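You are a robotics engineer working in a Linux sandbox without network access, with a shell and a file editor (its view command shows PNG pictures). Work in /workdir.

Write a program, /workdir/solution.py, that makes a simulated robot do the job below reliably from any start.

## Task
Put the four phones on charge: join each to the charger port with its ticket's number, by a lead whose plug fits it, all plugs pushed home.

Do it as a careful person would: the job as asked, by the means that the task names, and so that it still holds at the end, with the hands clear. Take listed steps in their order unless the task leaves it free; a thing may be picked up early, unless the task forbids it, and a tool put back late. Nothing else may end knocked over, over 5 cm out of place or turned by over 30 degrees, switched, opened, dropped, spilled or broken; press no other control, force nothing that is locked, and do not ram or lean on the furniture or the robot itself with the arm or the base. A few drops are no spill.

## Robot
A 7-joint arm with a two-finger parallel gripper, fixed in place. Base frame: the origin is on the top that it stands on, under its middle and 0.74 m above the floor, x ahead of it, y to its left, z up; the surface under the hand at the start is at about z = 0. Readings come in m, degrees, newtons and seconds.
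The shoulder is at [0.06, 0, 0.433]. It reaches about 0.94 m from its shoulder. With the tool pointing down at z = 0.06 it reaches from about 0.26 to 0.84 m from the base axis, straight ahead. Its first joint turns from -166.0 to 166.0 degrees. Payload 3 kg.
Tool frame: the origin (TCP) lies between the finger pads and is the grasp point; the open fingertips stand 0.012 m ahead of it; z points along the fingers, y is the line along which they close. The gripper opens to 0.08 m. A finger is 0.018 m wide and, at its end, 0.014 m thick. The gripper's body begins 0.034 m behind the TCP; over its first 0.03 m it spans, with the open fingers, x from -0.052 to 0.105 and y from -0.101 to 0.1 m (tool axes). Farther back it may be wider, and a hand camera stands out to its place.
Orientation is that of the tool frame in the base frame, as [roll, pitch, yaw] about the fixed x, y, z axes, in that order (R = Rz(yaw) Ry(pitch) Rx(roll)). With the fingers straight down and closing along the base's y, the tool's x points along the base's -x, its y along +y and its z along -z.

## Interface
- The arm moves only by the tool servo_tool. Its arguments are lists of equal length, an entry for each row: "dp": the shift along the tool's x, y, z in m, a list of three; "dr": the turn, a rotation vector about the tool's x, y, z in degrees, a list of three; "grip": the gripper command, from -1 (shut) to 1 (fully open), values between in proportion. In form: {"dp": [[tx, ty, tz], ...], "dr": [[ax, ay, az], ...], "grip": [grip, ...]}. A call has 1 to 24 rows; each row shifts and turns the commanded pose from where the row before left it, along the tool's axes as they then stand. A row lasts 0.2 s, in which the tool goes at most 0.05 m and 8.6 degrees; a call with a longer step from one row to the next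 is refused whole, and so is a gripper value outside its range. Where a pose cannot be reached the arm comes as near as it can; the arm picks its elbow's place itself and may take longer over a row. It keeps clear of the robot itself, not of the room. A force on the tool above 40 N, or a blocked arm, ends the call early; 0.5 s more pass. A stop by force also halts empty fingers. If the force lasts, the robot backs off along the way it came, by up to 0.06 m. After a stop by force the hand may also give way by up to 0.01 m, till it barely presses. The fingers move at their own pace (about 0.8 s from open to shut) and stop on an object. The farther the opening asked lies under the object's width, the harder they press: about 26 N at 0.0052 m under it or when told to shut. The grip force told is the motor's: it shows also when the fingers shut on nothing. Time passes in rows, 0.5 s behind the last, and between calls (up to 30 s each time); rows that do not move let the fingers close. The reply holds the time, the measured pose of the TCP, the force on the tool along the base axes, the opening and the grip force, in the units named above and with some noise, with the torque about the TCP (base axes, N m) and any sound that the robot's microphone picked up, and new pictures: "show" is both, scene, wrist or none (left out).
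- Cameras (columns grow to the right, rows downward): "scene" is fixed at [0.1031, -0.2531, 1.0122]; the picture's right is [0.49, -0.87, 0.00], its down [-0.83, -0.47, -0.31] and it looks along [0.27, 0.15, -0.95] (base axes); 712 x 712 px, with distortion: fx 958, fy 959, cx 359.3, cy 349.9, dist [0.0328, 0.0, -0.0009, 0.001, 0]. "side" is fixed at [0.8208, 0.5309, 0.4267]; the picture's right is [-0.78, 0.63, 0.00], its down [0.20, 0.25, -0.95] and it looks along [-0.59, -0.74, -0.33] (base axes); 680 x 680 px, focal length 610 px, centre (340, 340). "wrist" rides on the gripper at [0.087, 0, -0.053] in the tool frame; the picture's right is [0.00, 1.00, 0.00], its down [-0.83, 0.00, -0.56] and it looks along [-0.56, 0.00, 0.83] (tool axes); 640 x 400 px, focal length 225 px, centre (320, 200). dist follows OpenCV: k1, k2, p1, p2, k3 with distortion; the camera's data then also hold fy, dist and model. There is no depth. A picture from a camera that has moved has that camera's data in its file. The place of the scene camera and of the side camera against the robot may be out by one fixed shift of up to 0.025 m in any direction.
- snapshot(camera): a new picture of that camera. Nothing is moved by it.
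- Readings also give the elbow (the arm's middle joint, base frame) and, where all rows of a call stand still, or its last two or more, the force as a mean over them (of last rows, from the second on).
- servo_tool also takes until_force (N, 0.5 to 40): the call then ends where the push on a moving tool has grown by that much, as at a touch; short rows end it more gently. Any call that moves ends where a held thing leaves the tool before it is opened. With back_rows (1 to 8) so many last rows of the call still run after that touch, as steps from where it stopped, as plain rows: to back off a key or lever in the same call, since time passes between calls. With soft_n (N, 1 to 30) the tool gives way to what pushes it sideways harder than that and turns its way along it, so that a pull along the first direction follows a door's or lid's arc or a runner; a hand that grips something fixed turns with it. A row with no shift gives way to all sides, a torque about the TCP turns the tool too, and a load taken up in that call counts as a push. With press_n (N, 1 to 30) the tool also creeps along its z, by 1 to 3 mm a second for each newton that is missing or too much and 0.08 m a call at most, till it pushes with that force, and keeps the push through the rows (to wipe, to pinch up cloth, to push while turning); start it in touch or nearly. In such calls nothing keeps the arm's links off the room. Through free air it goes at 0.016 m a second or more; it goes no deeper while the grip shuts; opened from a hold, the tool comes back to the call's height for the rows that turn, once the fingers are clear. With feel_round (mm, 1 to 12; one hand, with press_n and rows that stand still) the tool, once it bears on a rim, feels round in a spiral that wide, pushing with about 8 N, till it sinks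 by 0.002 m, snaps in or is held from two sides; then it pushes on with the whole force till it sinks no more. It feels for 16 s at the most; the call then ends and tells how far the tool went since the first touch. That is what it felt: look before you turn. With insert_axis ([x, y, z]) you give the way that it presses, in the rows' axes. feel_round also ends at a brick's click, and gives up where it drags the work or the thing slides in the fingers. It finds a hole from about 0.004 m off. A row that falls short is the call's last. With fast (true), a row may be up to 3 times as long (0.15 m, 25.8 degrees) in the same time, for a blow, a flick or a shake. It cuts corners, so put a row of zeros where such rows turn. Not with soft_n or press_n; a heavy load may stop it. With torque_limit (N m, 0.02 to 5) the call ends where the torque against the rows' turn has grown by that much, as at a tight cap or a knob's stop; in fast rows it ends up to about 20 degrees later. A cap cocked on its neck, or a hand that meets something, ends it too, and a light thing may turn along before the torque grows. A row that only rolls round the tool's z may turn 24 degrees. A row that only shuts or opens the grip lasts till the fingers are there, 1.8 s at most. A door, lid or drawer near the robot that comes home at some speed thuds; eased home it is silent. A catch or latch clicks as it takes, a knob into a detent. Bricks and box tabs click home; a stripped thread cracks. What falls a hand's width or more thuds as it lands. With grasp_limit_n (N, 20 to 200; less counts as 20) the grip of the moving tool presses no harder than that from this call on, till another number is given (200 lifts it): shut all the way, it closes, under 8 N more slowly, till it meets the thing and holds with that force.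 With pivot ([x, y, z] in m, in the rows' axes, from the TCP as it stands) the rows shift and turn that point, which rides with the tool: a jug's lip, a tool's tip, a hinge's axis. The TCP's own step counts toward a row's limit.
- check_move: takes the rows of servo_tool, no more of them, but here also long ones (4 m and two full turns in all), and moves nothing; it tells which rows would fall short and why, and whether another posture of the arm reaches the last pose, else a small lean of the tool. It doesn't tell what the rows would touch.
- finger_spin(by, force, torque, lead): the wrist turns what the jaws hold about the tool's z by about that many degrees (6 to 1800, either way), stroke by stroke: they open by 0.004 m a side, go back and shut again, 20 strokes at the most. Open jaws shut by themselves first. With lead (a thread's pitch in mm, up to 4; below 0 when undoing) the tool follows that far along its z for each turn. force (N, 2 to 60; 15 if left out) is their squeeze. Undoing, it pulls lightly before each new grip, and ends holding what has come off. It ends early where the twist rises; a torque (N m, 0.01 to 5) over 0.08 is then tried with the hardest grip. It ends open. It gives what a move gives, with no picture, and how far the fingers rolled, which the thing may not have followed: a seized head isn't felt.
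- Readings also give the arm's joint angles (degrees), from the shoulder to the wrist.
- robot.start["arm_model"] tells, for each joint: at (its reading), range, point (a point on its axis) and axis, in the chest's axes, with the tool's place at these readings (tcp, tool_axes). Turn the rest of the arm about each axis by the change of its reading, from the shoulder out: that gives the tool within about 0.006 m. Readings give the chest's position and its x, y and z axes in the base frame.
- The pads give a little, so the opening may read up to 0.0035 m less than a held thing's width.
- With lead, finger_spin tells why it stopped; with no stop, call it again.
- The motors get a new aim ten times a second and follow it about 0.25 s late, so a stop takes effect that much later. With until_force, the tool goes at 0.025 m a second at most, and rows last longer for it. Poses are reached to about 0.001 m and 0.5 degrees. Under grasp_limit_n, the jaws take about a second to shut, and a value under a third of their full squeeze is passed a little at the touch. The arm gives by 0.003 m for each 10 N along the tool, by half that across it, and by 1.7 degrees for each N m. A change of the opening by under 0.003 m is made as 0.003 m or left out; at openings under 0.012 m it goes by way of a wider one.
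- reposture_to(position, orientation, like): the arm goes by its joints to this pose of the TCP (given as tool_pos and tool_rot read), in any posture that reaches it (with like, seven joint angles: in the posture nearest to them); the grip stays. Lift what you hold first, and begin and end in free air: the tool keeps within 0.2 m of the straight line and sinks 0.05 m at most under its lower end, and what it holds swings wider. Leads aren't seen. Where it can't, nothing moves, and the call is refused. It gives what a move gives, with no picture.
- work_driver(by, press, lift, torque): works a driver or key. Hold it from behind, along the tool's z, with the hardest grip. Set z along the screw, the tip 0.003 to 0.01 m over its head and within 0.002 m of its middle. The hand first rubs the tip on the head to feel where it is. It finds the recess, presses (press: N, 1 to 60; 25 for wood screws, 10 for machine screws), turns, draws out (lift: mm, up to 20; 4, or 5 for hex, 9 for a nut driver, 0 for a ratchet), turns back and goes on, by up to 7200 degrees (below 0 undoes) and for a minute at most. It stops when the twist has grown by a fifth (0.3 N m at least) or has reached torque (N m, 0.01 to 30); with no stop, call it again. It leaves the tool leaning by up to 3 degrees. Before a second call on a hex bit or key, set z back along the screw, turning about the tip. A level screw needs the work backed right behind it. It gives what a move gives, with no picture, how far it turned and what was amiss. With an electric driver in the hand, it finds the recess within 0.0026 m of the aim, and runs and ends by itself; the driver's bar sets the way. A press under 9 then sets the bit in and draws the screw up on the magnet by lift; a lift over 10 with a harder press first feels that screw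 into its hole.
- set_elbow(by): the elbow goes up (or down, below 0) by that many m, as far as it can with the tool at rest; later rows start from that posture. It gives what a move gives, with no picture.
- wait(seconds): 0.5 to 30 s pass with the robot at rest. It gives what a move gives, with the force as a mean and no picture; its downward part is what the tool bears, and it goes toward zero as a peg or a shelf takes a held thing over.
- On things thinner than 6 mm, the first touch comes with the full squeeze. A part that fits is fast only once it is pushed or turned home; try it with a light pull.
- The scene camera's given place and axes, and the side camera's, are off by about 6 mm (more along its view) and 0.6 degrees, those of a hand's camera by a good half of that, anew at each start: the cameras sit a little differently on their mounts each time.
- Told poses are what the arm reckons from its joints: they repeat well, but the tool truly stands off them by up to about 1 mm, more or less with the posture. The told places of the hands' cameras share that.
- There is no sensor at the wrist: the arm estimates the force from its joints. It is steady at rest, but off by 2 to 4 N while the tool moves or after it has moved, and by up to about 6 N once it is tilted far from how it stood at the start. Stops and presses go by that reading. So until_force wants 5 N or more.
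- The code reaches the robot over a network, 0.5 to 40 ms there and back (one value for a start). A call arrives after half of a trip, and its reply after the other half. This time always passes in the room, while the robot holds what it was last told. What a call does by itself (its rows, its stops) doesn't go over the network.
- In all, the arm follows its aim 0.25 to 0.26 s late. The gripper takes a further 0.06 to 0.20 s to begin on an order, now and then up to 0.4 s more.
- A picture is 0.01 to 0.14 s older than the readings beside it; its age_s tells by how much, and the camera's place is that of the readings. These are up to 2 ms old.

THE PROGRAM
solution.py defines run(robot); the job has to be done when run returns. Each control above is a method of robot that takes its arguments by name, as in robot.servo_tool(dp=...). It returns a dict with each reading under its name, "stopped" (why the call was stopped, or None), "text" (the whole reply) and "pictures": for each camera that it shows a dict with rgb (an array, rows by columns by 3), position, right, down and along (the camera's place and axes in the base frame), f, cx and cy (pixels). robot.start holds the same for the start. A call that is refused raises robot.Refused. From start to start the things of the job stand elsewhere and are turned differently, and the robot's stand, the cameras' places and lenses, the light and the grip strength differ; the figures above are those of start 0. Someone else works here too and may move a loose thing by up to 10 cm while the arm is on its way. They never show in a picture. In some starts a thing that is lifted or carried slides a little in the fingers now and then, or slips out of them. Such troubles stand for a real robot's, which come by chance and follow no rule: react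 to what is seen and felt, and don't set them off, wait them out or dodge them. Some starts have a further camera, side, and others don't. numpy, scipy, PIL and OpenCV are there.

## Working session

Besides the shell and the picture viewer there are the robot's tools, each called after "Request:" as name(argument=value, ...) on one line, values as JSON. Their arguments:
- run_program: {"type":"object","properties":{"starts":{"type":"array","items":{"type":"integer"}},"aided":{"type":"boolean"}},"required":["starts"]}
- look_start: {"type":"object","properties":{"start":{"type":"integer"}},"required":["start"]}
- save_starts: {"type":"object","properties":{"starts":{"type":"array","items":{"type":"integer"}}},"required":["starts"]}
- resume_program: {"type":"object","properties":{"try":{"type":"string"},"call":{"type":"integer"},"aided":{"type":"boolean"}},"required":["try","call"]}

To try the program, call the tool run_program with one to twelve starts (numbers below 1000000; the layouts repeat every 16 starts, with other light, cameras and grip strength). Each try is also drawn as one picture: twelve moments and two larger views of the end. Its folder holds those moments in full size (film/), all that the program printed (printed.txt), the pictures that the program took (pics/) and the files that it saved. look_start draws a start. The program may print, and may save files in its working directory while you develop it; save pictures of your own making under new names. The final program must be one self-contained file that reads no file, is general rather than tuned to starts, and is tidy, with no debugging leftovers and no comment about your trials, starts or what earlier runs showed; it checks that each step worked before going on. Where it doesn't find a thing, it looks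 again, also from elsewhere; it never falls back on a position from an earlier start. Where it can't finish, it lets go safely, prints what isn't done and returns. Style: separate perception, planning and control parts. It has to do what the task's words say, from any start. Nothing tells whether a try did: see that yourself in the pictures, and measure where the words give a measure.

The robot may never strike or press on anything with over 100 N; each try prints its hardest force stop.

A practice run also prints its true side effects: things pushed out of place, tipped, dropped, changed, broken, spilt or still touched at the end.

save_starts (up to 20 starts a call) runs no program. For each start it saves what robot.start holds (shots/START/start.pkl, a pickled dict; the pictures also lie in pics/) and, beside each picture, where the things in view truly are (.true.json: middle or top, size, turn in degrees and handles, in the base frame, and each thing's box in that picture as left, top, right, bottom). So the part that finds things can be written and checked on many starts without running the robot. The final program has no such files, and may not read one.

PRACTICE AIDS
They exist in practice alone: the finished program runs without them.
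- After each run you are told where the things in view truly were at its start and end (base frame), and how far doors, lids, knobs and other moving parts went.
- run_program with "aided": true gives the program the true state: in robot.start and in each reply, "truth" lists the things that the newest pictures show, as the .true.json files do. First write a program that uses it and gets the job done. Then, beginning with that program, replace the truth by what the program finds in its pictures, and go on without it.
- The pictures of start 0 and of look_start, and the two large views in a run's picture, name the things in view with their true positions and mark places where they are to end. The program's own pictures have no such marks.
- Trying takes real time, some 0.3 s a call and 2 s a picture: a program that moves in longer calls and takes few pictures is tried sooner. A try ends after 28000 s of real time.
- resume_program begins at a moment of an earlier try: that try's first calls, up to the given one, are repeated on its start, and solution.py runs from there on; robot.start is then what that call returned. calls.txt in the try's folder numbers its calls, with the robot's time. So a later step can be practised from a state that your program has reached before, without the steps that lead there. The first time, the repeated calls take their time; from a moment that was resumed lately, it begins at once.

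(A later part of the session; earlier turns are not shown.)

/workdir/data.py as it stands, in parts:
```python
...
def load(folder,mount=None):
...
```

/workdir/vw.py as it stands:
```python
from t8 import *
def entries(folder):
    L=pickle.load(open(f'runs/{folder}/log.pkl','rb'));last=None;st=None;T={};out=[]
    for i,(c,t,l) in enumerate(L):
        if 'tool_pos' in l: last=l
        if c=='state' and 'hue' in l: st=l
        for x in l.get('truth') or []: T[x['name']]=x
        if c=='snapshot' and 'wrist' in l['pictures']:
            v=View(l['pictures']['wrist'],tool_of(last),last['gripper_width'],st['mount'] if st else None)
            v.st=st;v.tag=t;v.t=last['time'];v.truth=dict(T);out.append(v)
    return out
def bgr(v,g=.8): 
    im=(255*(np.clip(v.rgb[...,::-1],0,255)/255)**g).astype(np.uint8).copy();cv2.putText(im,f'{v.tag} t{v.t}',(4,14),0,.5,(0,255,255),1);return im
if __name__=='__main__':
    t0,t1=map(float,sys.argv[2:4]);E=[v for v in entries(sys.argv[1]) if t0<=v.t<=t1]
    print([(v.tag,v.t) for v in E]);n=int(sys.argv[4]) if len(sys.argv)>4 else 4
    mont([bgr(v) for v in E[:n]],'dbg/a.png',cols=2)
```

```bash
cd /workdir && cat src/d_plugs.py src/g_arm.py
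```

```text
# ======================================================================================
# Perception: plugs and cords
# ======================================================================================

def mat_hue(views, rack):
    """log(blue / red) of the mat under this light, as the hand camera sees it."""
    grid = rack(plane_grid(np.array([0.0, 0.13, 0.0]), X, Y, (0.25, 0.1), 0.004))
    colours = np.concatenate([view.sample(grid)[view.shows(grid)] for view in views])
    return float(np.median(np.log((colours[:, 2] + 3) / (colours[:, 0] + 3))))


class MatView:
    """A view of the blue mat: its colours over the mat's, and how far a lead covers each pixel.

    open is 1 where neither the hand nor the rack hides the mat. Given the colour of one lead among
    the colours of all, foreign marks the other leads and their rims.
    """

    def __init__(self, view, rack, hue, colour=None, colours=()):
        self.view, self.rack, hidden = view, rack, np.zeros(view.rgb.shape[:2], np.uint8)
        for box in RACK_BOXES:
            corners = view.project(rack(list(itertools.product(*zip(*box)))))
            cv2.fillConvexPoly(hidden, cv2.convexHull(np.round(corners).astype(np.int32)), 1)
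        self.open = view.open_ground * (1 - cv2.dilate(hidden, np.ones((5, 5))))
        rgb = cv2.GaussianBlur(view.rgb, (0, 0), 0.5) + 3
        smooth = cv2.GaussianBlur(rgb, (0, 0), 1.0)
        likeness = np.clip((np.log(smooth[..., 2] / smooth[..., 0]) - hue + 0.27) / 0.12, 0, 1)
        sunk = smooth[..., 1] < 0.7 * cv2.morphologyEx(smooth[..., 1], cv2.MORPH_CLOSE, np.ones((13, 13)))
        weight = cv2.erode((likeness * view.open_ground * ~sunk).astype(np.float32), np.ones((3, 3))) + 1e-6
        layers = np.dstack([rgb * weight[..., None], weight])
        total = sum(share * cv2.GaussianBlur(layers, (0, 0), sigma) for sigma, share in ((3.5, 1.0), (14, 0.08)))
        self.tint = rgb / (total[..., :3] / total[..., 3:])
        cover = 1 - (self.tint[..., 2] - 0.67 * self.tint[..., 0]) / 0.33
        glare = np.minimum((rgb[..., 0] - 200) / 40, 1.0)
        self.cover = np.maximum(cover / np.maximum(cv2.dilate(cover, np.ones((5, 5))), 1.0), glare)
        self.foreign = np.zeros_like(cover)
        if colour is not None:
            gaps = np.linalg.norm(colour_of(self.tint)[..., None, :] - np.vstack([colour, *colours]), axis=-1)
            core = (self.cover > 0.6) & (gaps.min(-1) < gaps[..., 0] - 0.8)
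            core = cv2.morphologyEx(core.astype(np.float32), cv2.MORPH_OPEN, np.ones((2, 2)))
            self.foreign = cv2.dilate(core, cv2.getStructuringElement(cv2.MORPH_ELLIPSE, (5, 5)))


def colour_of(tint):
    """Lightness and hue, scaled so that sightings of one lead lie within about SAME_COLOUR."""
    return np.stack([np.sqrt(tint[..., 1]) / 0.1, np.arcsinh(10 * np.log(tint[..., 2] / tint[..., 1])) / 0.25], -1)


SAME_COLOUR = 2.6


@dataclass
class Plug:
    """A plug as seen: quality is the share of the picture around it that its outline explains."""
    kind: Kind
    pose: Pose
    colour: np.ndarray = None
    quality: float = 0.0

    @property
    def middle(self):
        return self.pose(-X * BODY_LENGTH / 2)


def plug_outline(kind, x, y, slope_x=0.0, slope_y=0.0):
    """How far rays pass outside the tip and outside the rest; they cross the plug's level at x, y."""
    def part(rear, front, width, thickness):
        rounded = np.where(width == thickness, width, 0.4 * np.minimum(width, thickness))
        seen = width + rounded * (np.sqrt(1 + slope_y ** 2) - 1) + (thickness - rounded) * np.abs(slope_y)
        side = np.abs(y) - seen / 2
        end = np.maximum(rear - x, x - front) - 0.4 * thickness * np.abs(slope_x)
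        return np.maximum(side, end)

    relief = np.interp(x, (-TAIL_LENGTH - 0.002, -TAIL_LENGTH, -BODY_LENGTH), (CORD_WIDTH, 0.0045, 0.006))
    rest = np.minimum(part(-BODY_LENGTH, 0.0, kind.width, kind.thickness), part(-1.0, -0.01, relief, relief))
    return part(-0.005, kind.tip_length, kind.tip_width, kind.tip_thickness), rest


def fit_plug(mat, kind, guess, rear=-0.046, front=0.03):
    """The level plug near the guess whose outline fits best between rear and front."""
    view = mat.view
    box = view.project(guess([(x, y, 0) for x in (rear, front) for y in (-0.015, 0.015)]))
    low, high = np.floor(box.min(0)).astype(int), np.ceil(box.max(0)).astype(int)
    pixels = np.stack(np.meshgrid(np.arange(max(low[0], 0), min(high[0], view.rgb.shape[1])),
                                  np.arange(max(low[1], 0), min(high[1], view.rgb.shape[0]))), -1).reshape(-1, 2)
    pixel_size = np.linalg.norm(guess.p - view.pose.p) / view.focal[0]

    def crossing(pose):
        ray, eye = rays @ pose.R, pose.inverse()(view.pose.p)
        slope = ray[:, :2] / np.minimum(ray[:, 2:], -0.2)
        return (*(eye[:2] - slope * eye[2]).T, *slope.T)

    def moved(values):
        return guess * level_pose([0.004 * values[3], 0.004 * values[4], 0.0], 12 * values[5])

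    def error(model, rest=0.0):
        gap = model - cover
        return np.where(gap < 0, 1 - 0.75 * strange, 1.0) * gap + 0.18 * strange * rest

    def misfit(values, blur):
        tip, rest = (expit(-1.7 * d / blur) for d in plug_outline(kind, *crossing(moved(values))))
        ground, tip_cover, rest_cover = values[:3] + (0.0, 0.9, 0.85)
        model = ground + (rest_cover - ground) * rest + (tip_cover - ground) * np.maximum(tip - rest, 0)
        return np.concatenate([error(model, rest) / 0.2, values * (10, 10, 10, 3, 3, 3)])

    rays = view.rays(pixels)
    x, y = crossing(guess)[:2]
    keep = (x > rear) & (x < front) & (np.abs(y) < 0.014) & (mat.open[pixels[:, 1], pixels[:, 0]] > 0)
    if keep.sum() * pixel_size ** 2 < 0.013 * (front - rear):
        return Plug(kind, guess)
    (columns, rows), rays = pixels[keep].T, rays[keep]
    cover, strange = mat.cover[rows, columns], mat.foreign[rows, columns]
    values = np.zeros(6)
    for blur in (max(0.0015, pixel_size), pixel_size):
        result = least_squares(misfit, values, loss="soft_l1", args=(blur,), max_nfev=12, ftol=1e-3)
        values = result.x
    pose = moved(values)
    left, whole = (np.sum(np.minimum(e ** 2, 1.0)) for e in (result.fun[:len(cover)] * 0.2, error(values[0])))
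    top = pose(plane_grid(np.array([-0.011, 0.0, 0.003]), X, Y, (0.009, 0.001), 0.001))
    colour = colour_of(np.median(view.sample(top, mat.tint).reshape(-1, 3), 0))
    return Plug(kind, pose, colour, 1 - left / whole)


def plug_templates(kinds, step):
    """For each kind and heading, weights that answer to a plug whose body lies in their middle."""
    offsets = plane_grid(np.zeros(3), X, Y, (0.03, 0.03), step)
    for kind, heading in itertools.product(kinds, range(0, 360, 10)):
        x, y, _ = np.moveaxis(offsets @ turn(Z, heading) - X * BODY_LENGTH / 2, -1, 0)
        gap = np.where(x > -0.04, np.minimum(*plug_outline(kind, x, y)), 1.0)
        zones = (((gap < 0) & (x > 0), 0.15), ((gap < 0) & (x <= -BODY_LENGTH), 0.1),
                 ((gap < 0) & (x <= 0) & (x > -BODY_LENGTH) & (np.abs(y) > 0.002), 0.75),
                 ((gap > 0.002) & (gap < 0.006) & (x > -0.028), -1.0))
        yield heading, sum(zone * share / zone.sum() for zone, share in zones).astype(np.float32)


def is_whole(mat, plug):
    """Whether all of the plug is in sight, with a body as broad as it should be and bare mat near it."""
    corners = plug.pose([(x, y, 0) for x in (-TAIL_LENGTH, plug.kind.tip_length) for y in (-0.004, 0.004)])
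    half, along = plug.kind.width / 2, np.linspace(-0.019, -0.003, 5)
    body, beside = (mat.view.sample(plug.pose([[(x, y, 0) for x in along] for y in asides]), mat.cover)
                    for asides in ((0.0014 - half, 0.0, half - 0.0014), np.outer((-1, 1), (0.012, 0.017, 0.022)).flat))
    return (mat.view.shows(corners).all() and mat.view.sample(plug.pose([-X * 0.006]), mat.open)[0] > 0.5
            and min(body.mean(1).min(), body.mean(0).min()) > 0.42 and np.mean(beside < 0.4) > 0.3)


def find_plugs(mat, kinds):
    """The loose plugs of these kinds on the mat under the camera, but for those that are marked as foreign."""
    rack = mat.rack
    x, y, height = rack.inverse()(mat.view.pose.p)
    grid = plane_grid(np.array([x, y, 0.004]), X, Y, (0.95 * height, 0.7 * height), 0.001)
    seen = mat.view.shows(rack(grid)) & (mat.view.sample(rack(grid), mat.open) > 0.5) & (grid[..., 1] > -0.06)
    cover = mat.view.sample(rack(grid), np.clip(mat.cover, 0, 1) * (1 - 0.65 * mat.foreign))
    cover = np.where(seen, cover, 0.3).astype(np.float32)
    best, headings = np.zeros_like(cover), np.zeros_like(cover)
    for heading, template in plug_templates(kinds, 0.001):
        score = cv2.filter2D(cover, -1, template) * seen
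        headings[score > best] = heading
        best = np.maximum(best, score)
    plugs = []
    for row, column in np.argwhere((best > 0.33) & (best == ndimage.maximum_filter(best, 15))):
        middle = rack * level_pose(grid[row, column], headings[row, column])
        for options, flips, least in ((kinds[:1], (0,), 0.25), (kinds, (0, 180), 0.5), (kinds, (0,), 0.58)):
            guesses = [middle * level_pose(np.zeros(3), flip) * level_pose(X * BODY_LENGTH / 2, 0) for flip in flips]
            plug = max((fit_plug(mat, kind, guess) for kind in options for guess in guesses),
                       key=lambda fit: fit.quality - 0.03 * (fit.kind not in KINDS))
            middle = Pose(plug.middle, plug.pose.R)
            if plug.quality < least:
                break
        else:
            plugs.append(plug)
    return distinct(plug for plug in plugs if is_whole(mat, plug))


def distinct(plugs):
    """Of several sightings at one place, the best."""
    kept = []
    for plug in sorted(plugs, key=lambda plug: -plug.quality):
        if all(np.linalg.norm(plug.middle - other.middle) > 0.009 for other in kept):
            kept.append(plug)
    return kept


def is_home(mat, kind, seat):
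    """Whether the rear of a plug, seen against the mat, is where it is when the plug is home at seat."""
    plug = fit_plug(mat, kind, seat, -TAIL_LENGTH - 0.002, -0.012)
    ahead, aside, _ = seat.inverse()(plug.pose(-X * BODY_LENGTH)) + X * BODY_LENGTH
    return plug.quality > 0.6 and -0.0022 < ahead < 0.004 and abs(aside) < 0.003


def cord_stub(pose):
    """The first points of the cord behind a plug, if it ran straight."""
    return pose(-(TAIL_LENGTH + CORD_STEP * np.arange(-1, 7))[:, None] * X) * (1, 1, 0) + Z * 0.002


def trace_cord(mat, start, colour):
    """Points on the mat along a cord of this colour: those of start, and on as far as it can be followed.

    Many paths are grown side by side, so that the right one gets past other cords that hide it.
    """
    view, bends = mat.view, np.radians(np.arange(-24, 25, 4))
    paths, scores, best, best_score = np.array([start]), np.zeros(1), start, 0.0
    while paths.shape[1] * CORD_STEP < CORD_LENGTH - 0.02 and scores[0] > best_score - 1.0:
        last = paths[:, -1] - paths[:, -2]
        angles = np.arctan2(last[:, 1:2], last[:, :1]) + bends
        ahead = np.stack([np.cos(angles), np.sin(angles), 0 * angles], -1)
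        points = paths[:, -1:] + ahead * CORD_STEP
        middle, left, right = (np.clip(view.sample(points + np.cross(Z, ahead) * side, mat.cover), 0, 1)
                               for side in (0.0, 0.0042, -0.0042))
        alike = np.exp(-np.sum((colour_of(view.sample(points, mat.tint)) - colour) ** 2, -1) / SAME_COLOUR ** 2)
        hidden = view.sample(points, mat.foreign)
        ridge = (middle - (left + right) / 3) * (0.33 + 0.67 * alike) * (1 - hidden) + 0.12 * middle * hidden
        totals = (scores[:, None] + ridge * view.shows(points) - 0.22 - 3 * bends ** 2).ravel()
        order = np.argsort(-totals)[:np.sum(totals > totals.max() - 0.8)]
        cells = np.round(np.dstack([points[..., :2] / 0.0012, angles / 0.1])).reshape(-1, 3)
        kept = order[np.sort(np.unique(cells[order], axis=0, return_index=True)[1])[:250]]
        paths, scores = np.hstack([paths[kept // len(bends)], points.reshape(-1, 1, 3)[kept]]), totals[kept]
        if scores[0] > best_score:
            best, best_score = paths[0], scores[0]
    return best


def held_roll(view, kind, held):
    """How far a plug in the fingers is rolled from held: the roll at which its cross edges are sharpest."""
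    middle, half = kind.tip_length / 2, (kind.tip_width / 2 - 0.001, kind.tip_length / 2 + 0.007)
    grid = plane_grid(np.array([middle, 0.0, 0.001]), Y, X, half, 0.0003)

    def sharpness(roll):
        points = (view.tool * held * Pose(np.zeros(3), turn(X, roll)))(grid)
        return np.sum(np.diff(np.log(view.sample(points) + 15).mean(1), axis=0) ** 2)

    return max(np.arange(-45, 45.1, 0.5), key=sharpness)
# ======================================================================================
# Control: the arm
# ======================================================================================

class Arm:
    """Straight moves, the fingers and pictures. aim is the commanded pose, from which the robot's rows count."""

    def __init__(self, robot):
        self.robot, self.reading = robot, robot.start
        self.aim, self.gap, self.mount = self.pose, FULL_OPENING, np.zeros(6)
        self.sounds = ""

    @property
    def pose(self):
        axes = Rotation.from_euler("xyz", self.reading["tool_rot"], degrees=True).as_matrix()
        return Pose(np.array(self.reading["tool_pos"], float), axes)

    @property
    def opening(self):
        return self.reading["gripper_width"]

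    def rows(self, goals, step, swing):
        rows, start = [], self.aim
        for goal in goals:
            for end in by_the_front(start, goal):
                change = Rotation.from_matrix(start.R.T @ end.R).as_rotvec()
                shift = end.p - start.p
                count = int(np.ceil(max(1, np.linalg.norm(shift) / step, np.degrees(np.linalg.norm(change)) / swing)))
                for k in range(count):
                    axes = start.R @ Rotation.from_rotvec(change * k / count).as_matrix()
                    rows.append(np.append(axes.T @ shift, np.degrees(change)) / count)
                start = end
        return rows

    def arguments(self, rows):
        return dict(dp=[row[:3].tolist() for row in rows], dr=[row[3:].tolist() for row in rows],
                    grip=[float(np.clip(2 * self.gap / FULL_OPENING - 1, -1, 1))] * len(rows))

    def send(self, rows, **options):
        self.reading = self.robot.servo_tool(**self.arguments(rows), **options)
        self.sounds += str(self.reading.get("heard") or "")

    def can_reach(self, *goals):
        rows = self.rows(goals, 0.05, 8.5)
        for stretch in (2, 4, 8):
            if len(rows) > 24:
                rows = self.rows(goals, 0.05 * stretch, 8.5 * stretch)
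        try:
            return "every row is in reach" in self.robot.check_move(**self.arguments(rows))["text"]
        except self.robot.Refused:
            return False

    def move(self, *goals, step=0.04, swing=8.0, rest=0, **options):
        """Goes through the goals in straight lines; tells whether it got to the last one."""
        rows = self.rows(goals, step, swing) + [np.zeros(6)] * rest
        for first in range(0, len(rows), 24):
            self.send(rows[first:first + 24], **options)
            if self.reading["stopped"]:
                break
        error = goals[-1].inverse() * self.pose
        twist = Rotation.from_matrix(error.R).as_rotvec()
        arrived = not self.reading["stopped"] and np.linalg.norm(error.p) < 0.005 and np.linalg.norm(twist) < 0.035
        # The hand stops a little off its aim at random, so a reading corrects the reckoning only in part.
        trust = 1.0 if not arrived else 0.7 if np.linalg.norm(self.aim.p - goals[-1].p) > 0.04 else 0.25
        self.aim = goals[-1].nudged(trust * np.append(error.p, twist))
        return arrived

    def shift(self, by, **options):
        return self.move(self.aim.shifted(by), **options)

    def push(self, way, force, step=0.002):
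        """Goes along way until the force has grown by that much; tells whether it did."""
        start, axis = self.aim, unit(way)
        self.shift(way, step=step, until_force=force)
        touched = bool(self.reading["stopped"])
        self.aim = start.shifted(axis * ((self.pose.p - start.p) @ axis) if touched else way)
        return touched

    @property
    def is_twisted(self):
        """Whether the upper arm or the forearm has rolled so far that joints may soon reach their ends."""
        _, _, upper_arm, _, forearm, wrist, _ = self.reading["joint angles"]
        return abs(upper_arm) > 45 or abs(forearm) > (100 if wrist > 0 else 60)

    def untwist(self, goal):
        """Goes by the joints, in free air, to a pose in the plain posture: elbow up and forearm not rolled."""
        like = [heading_of(goal.p), 0.0, 0.0, 135.0, 0.0, 30.0, 180.0 - WRIST_MIDDLE - wrist_turn(goal)]
        angles = Rotation.from_matrix(goal.R).as_euler("xyz", degrees=True)
        try:
            self.reading = self.robot.reposture_to(position=goal.p.tolist(), orientation=angles.tolist(), like=like)
        except self.robot.Refused:
            return
        self.aim = self.pose

    def set_fingers(self, gap):
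        self.gap = gap
        self.send([np.zeros(6)])

    def heard(self, sound):
        """Whether this sound has come since it was last asked for."""
        came, self.sounds = sound in self.sounds, self.sounds.replace(sound, "")
        return came

    def look(self):
        picture = self.robot.snapshot(camera="wrist")["pictures"]["wrist"]
        return View(picture, self.pose, self.opening, self.mount)
```

```bash
cd /workdir && export OMP_NUM_THREADS=1; cat tp.py; python3 sm.py runs/028_start131 runs/028_start133 2>&1 | head -120; ls runs/028_start131
```

```text
import sys,pickle,numpy as np
L=pickle.load(open(f'runs/{sys.argv[1]}/log.pkl','rb'));name=sys.argv[2];t0,t1=float(sys.argv[3]),float(sys.argv[4]);t=0;last=None
for c,tag,l in L:
    t=l.get('time',t)
    for x in l.get('truth') or []:
        if x['name'].startswith(name) and t0<=t<=t1:
            k=(x['centre'],x.get('yaw'),x.get('tilt'),x.get('foot_top_z'))
            if last is None or np.abs(np.subtract(k[0],last[0])).max()>.0015 or abs(k[1]-last[1])>2: print(t,tag,*k);last=k
== runs/028_start131
Traceback (most recent call last):
  File "/workdir/sm.py", line 4, in <module>
    for l in open(f'runs/{f}/log.txt'):
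             ~~~~^^^^^^^^^^^^^^^^^^^^^
FileNotFoundError: [Errno 2] No such file or directory: 'runs/runs/028_start131/log.txt'
calls.txt
film
film.png
log.pkl
log.txt
pics
printed.txt
solution.py
```

```bash
cd /workdir && export OMP_NUM_THREADS=1; for s in 028_start131 028_start133 028_start143; do python3 sm.py $s; python3 tp.py $s 'white flat' 0 900; done 2>&1 | cut -c1-220
```

```text
== 028_start131
 roll_for [phone 2] = -38.0000
32 t20 wide[14, -6]: (0.4066, 0.2031 -87,q0.96) take[8,h-87,at -16]=0.0011 in=True
65 t67 wide[12, -4]: (0.3039, 0.1642 -114,q0.97) take[8,h-114,at -16]=0.0010 in=True
98 t106 wide[10, -12]: (0.3016, 0.2277 -112,q0.98) !!FORCE(106 touch_mat) take[8,h-112,at -16]=0.0007 in=True
131 t149 flat[10, -12]: (0.2494, 0.248 -112,q0.99) take[8,h-112,at -16]=0.0011 in=True
161 t192 flat[10, -12]: out in=True
183 t219 flat[14, -6]: (0.4726, 0.1772 -39,q0.95) take[20,h-53,at -17]=0.0008 in=True
216 t260 round[12, -4]: (0.2248, 0.1468 -86,q0.89) TOW TOW take[6,h-107,along 14]=0.0010
245 t313 round[12, -4]: untwist (0.2148, 0.1877 -179,q0.87) TOW take[-12,h-157,along 10]=0.0000
267 t347 round[12, -4]: untwist (0.282, 0.1506 -155,q0.93) TOW take[6,h-110,along 4]=0.0000
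287 t380 round[12, -4]: untwist (0.3103, 0.1344 -112,q0.93) take[32,h-112,at -28M]=0.0000 LAY_DOWN
308 t407 round[12, -4]: (0.2951, 0.157 -108,q0.94) take[8,h-108,at -16]=0.0010 in=True untwist
336 t443 wide[6, -5]: (0.6611, 0.0889 -56,q0.98) TOW take[6,h-57,along 6]=0.0001
356 t485 wide[6, -5]: (0.5425, 0.1435 -56,q0.98) TOW TOW take[6,h-123,along 26]=0.0000
384 t522 wide[6, -5]: (0.5287, 0.1899 -58,q0.93) TOW TOW take[6,h-89,along 22]=0.0000
411 t566 wide[6, -5]: (0.4281, 0.2836 -6,q0.96) take[8,h-6,at -34]=0.0001 in=True
442 t600 round[6, -5]: (0.5529, 0.2425 -42,q0.98) take[8,h-42,at -16]=0.0009 in=True review=True
0.0  [0.462, 0.206, 0.004] -177.0 90 [0.0, 0.008]
90.8 carry [0.463, 0.205, 0.004] -171.0 90 [0.0, 0.008]
91.7 carry [0.463, 0.205, 0.004] -163.0 90 [0.0, 0.008]
129.3 advance [0.464, 0.204, 0.004] -159.0 90 [0.0, 0.008]
131.6 carry [0.466, 0.205, 0.005] -163.0 90 [-0.001, 0.011]
132.6 carry [0.465, 0.204, 0.004] -172.0 90 [0.0, 0.008]
136.8 plug_in [0.466, 0.204, 0.004] -175.0 90 [0.0, 0.008]
178.3 carry [0.489, 0.17, 0.004] -164.0 90 [0.0, 0.008]
179.2 carry [0.494, 0.162, 0.004] -164.0 90 [0.0, 0.008]
181.1 plug_in [0.499, 0.15, 0.004] -164.0 90 [0.0, 0.008]
183.6 plug_in [0.501, 0.147, 0.004] -163.0 90 [0.0, 0.008]
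189.0 plug_in [0.502, 0.145, 0.004] -163.0 90 [0.0, 0.008]
203.7 carry [0.479, 0.169, 0.004] -134.0 90 [0.0, 0.008]
204.7 carry [0.475, 0.173, 0.004] -132.0 89 [0.0, 0.008]
207.0 plug_in [0.473, 0.175, 0.004] -131.0 90 [0.0, 0.008]
214.5 advance [0.472, 0.177, 0.004] -130.0 90 [0.0, 0.008]
241.3 take [0.473, 0.176, 0.004] -144.0 90 [0.0, 0.008]
242.7 advance [0.464, 0.187, 0.044] -144.0 90 [0.04, 0.049]
245.2 carry [0.587, 0.159, 0.05] -180.0 90 [0.046, 0.054]
246.2 carry [0.587, 0.134, 0.05] 180.0 90 [0.046, 0.054]
248.0 plug_in [0.591, 0.109, 0.034] 180.0 89 [0.03, 0.038]
250.3 plug_in [0.59, 0.104, 0.035] 180.0 89 [0.031, 0.039]
251.3 plug_in [0.587, 0.106, 0.035] 180.0 89 [0.03, 0.039]
253.5 plug_in [0.587, 0.101, 0.035] 180.0 91 [0.03, 0.039]
255.8 plug_in [0.587, 0.097, 0.035] 180.0 91 [0.031, 0.039]
256.9 advance [0.587, 0.097, 0.035] -180.0 91 [0.031, 0.039]
473.5 tow [0.584, 0.098, 0.035] -173.0 90 [0.031, 0.039]
== 028_start133
 roll_for [phone 2] = -22.0000
29 t20 wide[14, -6]: (0.4375, 0.0686 -118,q0.97) take[8,h-118,at -16]=0.0007 in=True
62 t67 wide[11, -4]: (0.3131, -0.0185 -92,q0.94) take[8,h-92,at -16]=0.0011 in=True
95 t107 wide[11, -12]: (0.3009, 0.0423 -89,q0.98) take[8,h-89,at -16]=0.0009 in=True
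130 t158 round[11, -4]: (0.2564, -0.0188 -90,q0.92) take[20,h-104,at -17]=0.0012 in=True untwist
168 t208 flat[11, -12]: (0.2466, 0.0399 -123,q0.99) take[8,h-123,at -16]=0.0009 in=True
198 t253 flat[11, -12]: out in=True untwist
223 t287 flat[14, -6]: PARK(round,[8, -4]) (0.6337, 0.0225 -64,q0.98) take[8,h-64,at -16]=0.0012 LAY_DOWN
240 t318 flat[14, -6]: (0.4881, 0.0294 -130,q0.96)
243 t320 flat[14, -6]: (0.4883, 0.0296 -130,q0.96) take[8,h-130,at -16]=0.0011 in=True
276 t354 wide[8, -4]: (0.6044, -0.0245 -97,q0.97) take[8,h-97,at -34M]=None
289 t380 wide[8, -4]: (0.6073, -0.0237 -88,q0.97) TOW TOW take[6,h-91,along 40]=0.0000
320 t417 wide[8, -4]: (0.6118, -0.0105 -71,q0.97) TOW TOW take[6,h-94,along 40]=0.0001
351 t454 wide[8, -4]: untwist (0.5895, 0.0586 -39,q0.96) TOW TOW take[6,h-31,along 26]=0.0002
381 t502 wide[8, -4]: (0.4549, 0.1244 -26,q0.96) take[8,h-26,at -16]=0.0010 in=True
410 t533 round[8, -4]: untwist (0.5259, 0.1514 -27,q0.97) take[8,h-27,at -16]=0.0007 in=True review=True
0.0  [0.488, 0.031, 0.004] 146.0 90 [0.0, 0.008]
52.1 carry [0.488, 0.031, 0.004] 143.0 90 [0.0, 0.008]
62.3 plug_in [0.489, 0.03, 0.004] 140.0 90 [0.0, 0.008]
335.6 advance [0.498, 0.041, 0.044] 140.0 90 [0.04, 0.048]
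338.2 carry [0.637, 0.009, 0.052] 179.0 90 [0.048, 0.055]
339.1 carry [0.637, -0.015, 0.051] 179.0 90 [0.048, 0.055]
341.1 plug_in [0.641, -0.039, 0.035] 180.0 90 [0.031, 0.039]
343.5 plug_in [0.641, -0.046, 0.035] 180.0 90 [0.031, 0.038]
344.5 plug_in [0.638, -0.043, 0.034] 180.0 90 [0.031, 0.038]
346.7 plug_in [0.638, -0.049, 0.035] 180.0 91 [0.03, 0.039]
349.1 plug_in [0.637, -0.053, 0.035] 180.0 91 [0.031, 0.039]
350.1 advance [0.637, -0.053, 0.035] -180.0 91 [0.031, 0.039]
372.0 touch_mat [0.637, -0.053, 0.033] -180.0 98 [0.027, 0.039]
413.6 tow [0.637, -0.052, 0.034] -177.0 95 [0.028, 0.039]
== 028_start143
 roll_for [phone 2] = -22.0000
29 t19 wide[14, -6]: (0.4605, 0.2057 -83,q0.96) take[8,h-83,at -16]=0.0010 in=True
62 t66 wide[11, -4]: (0.3198, 0.1427 -118,q0.96) take[20,h-104,at -17]=0.0010 in=True
93 t102 round[11, -4]: (0.2701, 0.1689 -118,q0.97) take[8,h-118,at -16]=0.0009 in=True
120 t144 wide[10, -11]: (0.2986, 0.2449 -81,q0.99) take[8,h-81,at -16]=0.0012 in=True
153 t190 flat[10, -11]: (0.2455, 0.2328 -140,q0.99) take[8,h-140,at -16]=0.0009 in=True
183 t232 flat[10, -11]: out in=True untwist
208 t259 wide[7, -5]: PARK(flat,[14, -6]) (0.5173, 0.2111 -80,q0.96) take[8,h-80,at -16]=0.0008 LAY_DOWN
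225 t288 wide[7, -5]: (0.5747, 0.1883 -79,q0.98) take[8,h-79,at -16]=0.0010 in=True
258 t319 round[7, -5]: (0.6298, 0.1989 -78,q0.98) take[8,h-78,at -16]=0.0011 in=True
282 t356 flat[14, -6]: NOTFOUND
315 t401 flat[14, -6]: NOTFOUND
348 t444 flat[14, -6]: NOTFOUND
381 t488 flat[14, -6]: NOTFOUND
414 t533 flat[14, -6]: NOTFOUND
447 t577 flat[14, -6]: (0.4746, 0.2568 -80,q0.87) TOW take[6,h-68,along 8]=0.0000
467 t614 flat[14, -6]: (0.5227, 0.1992 -77,q0.95) take[8,h-77,at -16M]=0.0005 LAY_DOWN
485 t636 flat[14, -6]: (0.6114, 0.1822 -77,q0.97) take[8,h-77,at -16]=0.0009 in=True review=True
0.0  [0.516, 0.212, 0.004] -174.0 90 [0.0, 0.008]
128.8 carry [0.516, 0.211, 0.004] -169.0 90 [0.0, 0.008]
278.0 take [0.518, 0.211, 0.004] -170.0 90 [0.0, 0.008]
279.4 park [0.515, 0.226, 0.044] -170.0 90 [0.04, 0.048]
281.0 lay_down [0.461, 0.28, 0.049] -180.0 90 [0.045, 0.053]
282.2 touch_mat [0.461, 0.265, 0.011] -180.0 90 [0.007, 0.015]
285.2 touch_mat [0.46, 0.264, 0.004] -180.0 90 [0.0, 0.008]
286.1 lay_down [0.465, 0.262, 0.004] -179.0 90 [0.0, 0.008]
288.1 lay_down [0.473, 0.257, 0.004] -173.0 90 [0.0, 0.008]
596.9 tow [0.48, 0.266, 0.012] -165.0 55 [-0.003, 0.026]
602.2 tow [0.503, 0.223, 0.011] -167.0 55 [-0.003, 0.026]
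607.6 tow [0.525, 0.186, 0.011] -166.0 59 [-0.003, 0.024]
610.7 tow [0.522, 0.199, 0.005] -167.0 83 [-0.001, 0.012]
625.7 take [0.524, 0.199, 0.004] -167.0 89 [0.0, 0.009]
627.0 advance [0.52, 0.213, 0.044] -167.0 89 [0.04, 0.048]
628.7 lay_down [0.613, 0.2, 0.047] -180.0 89 [0.043, 0.052]
629.8 touch_mat [0.612, 0.184, 0.01] -180.0 89 [0.005, 0.014]
632.6 touch_mat [0.612, 0.184, 0.004] -180.0 89 [0.0, 0.009]
633.5 lay_down [0.611, 0.182, 0.006] -167.0 83 [-0.001, 0.012]
647.2 take [0.613, 0.182, 0.006] -166.0 83 [-0.001, 0.013]
648.6 advance [0.609, 0.196, 0.046] -166.0 83 [0.039, 0.052]
650.4 carry [0.638, 0.16, 0.053] -178.0 83 [0.046, 0.06]
651.3 carry [0.637, 0.136, 0.054] -179.0 83 [0.047, 0.061]
653.1 plug_in [0.641, 0.112, 0.037] -179.0 83 [0.03, 0.044]
655.8 plug_in [0.641, 0.104, 0.036] -179.0 83 [0.029, 0.043]
656.7 plug_in [0.638, 0.107, 0.037] -179.0 83 [0.03, 0.044]
658.8 plug_in [0.638, 0.102, 0.037] -179.0 84 [0.03, 0.044]
661.6 plug_in [0.639, 0.107, 0.037] -179.0 84 [0.031, 0.043]
663.6 plug_in [0.638, 0.102, 0.037] -179.0 84 [0.031, 0.043]
666.8 plug_in [0.637, 0.107, 0.036] -179.0 84 [0.03, 0.043]
668.5 plug_in [0.638, 0.103, 0.037] -179.0 84 [0.03, 0.044]
669.4 plug_in [0.638, 0.106, 0.037] -179.0 84 [0.03, 0.044]
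671.4 plug_in [0.638, 0.103, 0.037] -179.0 84 [0.03, 0.044]
672.3 plug_in [0.638, 0.106, 0.035] -180.0 84 [0.029, 0.042]
674.1 plug_in [0.638, 0.102, 0.036] 180.0 86 [0.03, 0.042]
675.0 plug_in [0.637, 0.106, 0.037] 180.0 86 [0.031, 0.043]
677.0 plug_in [0.637, 0.102, 0.037] 180.0 86 [0.031, 0.043]
677.9 plug_in [0.638, 0.106, 0.036] 180.0 86 [0.03, 0.042]
679.6 plug_in [0.638, 0.102, 0.036] 180.0 86 [0.03, 0.042]
680.5 plug_in [0.641, 0.106, 0.038] 180.0 86 [0.032, 0.044]
682.3 plug_in [0.642, 0.104, 0.038] -180.0 86 [0.032, 0.045]
683.2 plug_in [0.638, 0.107, 0.038] -180.0 86 [0.032, 0.044]
685.3 plug_in [0.638, 0.102, 0.037] -180.0 86 [0.031, 0.043]
688.5 plug_in [0.638, 0.106, 0.038] 180.0 86 [0.033, 0.043]
690.9 plug_in [0.637, 0.101, 0.037] 180.0 86 [0.032, 0.042]
693.1 plug_in [0.637, 0.097, 0.037] -180.0 86 [0.032, 0.043]
```

```bash
cd /workdir && export OMP_NUM_THREADS=1; cat vw2.py; python3 - <<'E'
import pickle,numpy as np
L=pickle.load(open('runs/028_start131/log.pkl','rb'))
t=0
for c,tag,l in L:
    t=l.get('time',t)
    if 455<t<490 or t>625:
        tr=[x for x in l.get('truth') or [] if x['name'].startswith('white flat')]
        print(c,tag,t,l.get('tool_pos'),l.get('wrist_force'),l.get('gripper_width'),l.get('heard'),l.get('stopped'),[(x['centre'],x.get('yaw'),x.get('tilt')) for x in tr])
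print(tr)
E
```

```text
from vw import *
f=sys.argv[1];ts=list(map(float,sys.argv[2:]));E=entries(f)
mont([cv2.resize(bgr(min(E,key=lambda v:abs(v.t-t))),None,fx=.8,fy=.8,interpolation=cv2.INTER_AREA) for t in ts],'dbg/a.png',cols=3)
servo_tool take 456.9 [0.6348, 0.1279, 0.0427] [0.5, -1.4, 1.4] 0.014 None None [([0.587, 0.097, 0.035], -180.0, 90)]
servo_tool touch_mat 457.8 [0.6353, 0.1277, 0.0188] [0.1, -1.2, 1.5] 0.014 None None [([0.587, 0.097, 0.035], -180.0, 90)]
servo_tool touch_mat 460.9 [0.6355, 0.1288, 0.0131] [-1.2, -1.1, 0.7] 0.0142 None stopped in row 13: the force on the tool changed by as much as was asked; the commanded pose now lies on the row's line, as far along as the tool got [([0.587, 0.097, 0.035], -180.0, 90)]
servo_tool take 461.6 [0.6356, 0.1288, 0.0131] [-1.2, -1.0, 0.7] 0.0142 None None [([0.587, 0.097, 0.035], -180.0, 90)]
servo_tool take 462.8 [0.6349, 0.1277, 0.0132] [-1.0, -1.0, 0.0] 0.0016 None None [([0.587, 0.097, 0.035], -180.0, 90)]
servo_tool tow 468.2 [0.6135, 0.1437, 0.0424] [0.0, -0.9, -0.8] 0.0016 None None [([0.587, 0.097, 0.035], -180.0, 90)]
servo_tool tow 473.5 [0.5673, 0.1546, 0.0415] [0.3, -0.9, 0.7] 0.0016 None None [([0.584, 0.098, 0.035], -173.0, 90)]
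servo_tool tow 478.9 [0.5236, 0.167, 0.0375] [-0.1, -2.0, -0.1] 0.0016 None None [([0.585, 0.098, 0.035], -175.0, 90)]
servo_tool tow 482.1 [0.5145, 0.1827, 0.0182] [-0.4, -1.6, 0.8] 0.0016 None None [([0.585, 0.098, 0.035], -175.0, 91)]
servo_tool tow 483.4 [0.5145, 0.1826, 0.0182] [-0.4, -1.6, 0.8] 0.0442 None None [([0.585, 0.098, 0.035], -175.0, 91)]
servo_tool tow 485.4 [0.5147, 0.1818, 0.2099] [-1.3, -0.3, 0.3] 0.0442 None None [([0.585, 0.098, 0.035], -175.0, 91)]
state advance 485.4 None None None None None []
servo_tool find 487.5 [0.5326, 0.2058, 0.0976] [-2.0, -0.1, 1.4] 0.08 None None [([0.585, 0.098, 0.035], -175.0, 91)]
snapshot find 487.5 None None None None None [([0.585, 0.098, 0.035], -175.0, 91)]
servo_tool plug_in 625.6 [0.5081, 0.1053, 0.045] [-1.3, -0.3, 1.1] 0.0084 None stopped in row 12: the force on the tool changed by as much as was asked; the commanded pose now lies on the row's line, as far along as the tool got [([0.585, 0.098, 0.035], -175.0, 91)]
servo_tool plug_in 628.0 [0.5079, 0.1008, 0.045] [-1.0, -0.3, 0.4] 0.0084 snap stopped in row 9: the force on the tool changed by as much as was asked; the commanded pose now lies on the row's line, as far along as the tool got [([0.585, 0.098, 0.035], -175.0, 91)]
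servo_tool advance 628.9 [0.5079, 0.1008, 0.045] [-0.9, -0.1, 0.8] 0.0144 None None [([0.585, 0.098, 0.035], -175.0, 91)]
servo_tool advance 630.8 [0.5077, 0.1056, 0.2097] [-2.3, 1.2, -0.4] 0.0144 None None [([0.585, 0.098, 0.035], -175.0, 91)]
servo_tool review 633.1 [0.2338, 0.1476, 0.1071] [-0.5, -0.7, 0.0] 0.08 None None [([0.585, 0.098, 0.035], -175.0, 91)]
snapshot review 633.1 None None None None None [([0.585, 0.098, 0.035], -175.0, 91)]
servo_tool review 635.0 [0.3793, 0.1493, 0.1073] [-2.9, -0.2, 0.2] 0.08 None None [([0.585, 0.098, 0.035], -175.0, 91)]
snapshot review 635.0 None None None None None [([0.585, 0.098, 0.035], -175.0, 91)]
servo_tool review 637.0 [0.4811, 0.1501, 0.107] [-2.9, -0.1, 0.5] 0.08 None None [([0.585, 0.098, 0.035], -175.0, 91)]
snapshot review 637.0 None None None None None [([0.585, 0.098, 0.035], -175.0, 91)]
servo_tool review 638.9 [0.6275, 0.1484, 0.1073] [-1.6, 0.2, 1.6] 0.08 None None [([0.585, 0.098, 0.035], -175.0, 91)]
snapshot review 638.9 None None None None None [([0.585, 0.098, 0.035], -175.0, 91)]
servo_tool  639.8 [0.6275, 0.1488, 0.1071] [-1.9, 0.3, 1.4] 0.08 None None [([0.585, 0.098, 0.035], -175.0, 91)]
servo_tool  641.0 [0.6271, 0.1489, 0.2001] [-0.9, 0.6, 0.5] 0.08 None None [([0.585, 0.098, 0.035], -175.0, 91)]
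[{'name': 'white flat plug', 'centre': [0.585, 0.098, 0.035], 'size': [0.012, 0.008, 0.038], 'yaw': -175.0, 'tilt': 91, 'foot_top_z': [0.03, 0.039]}]
```

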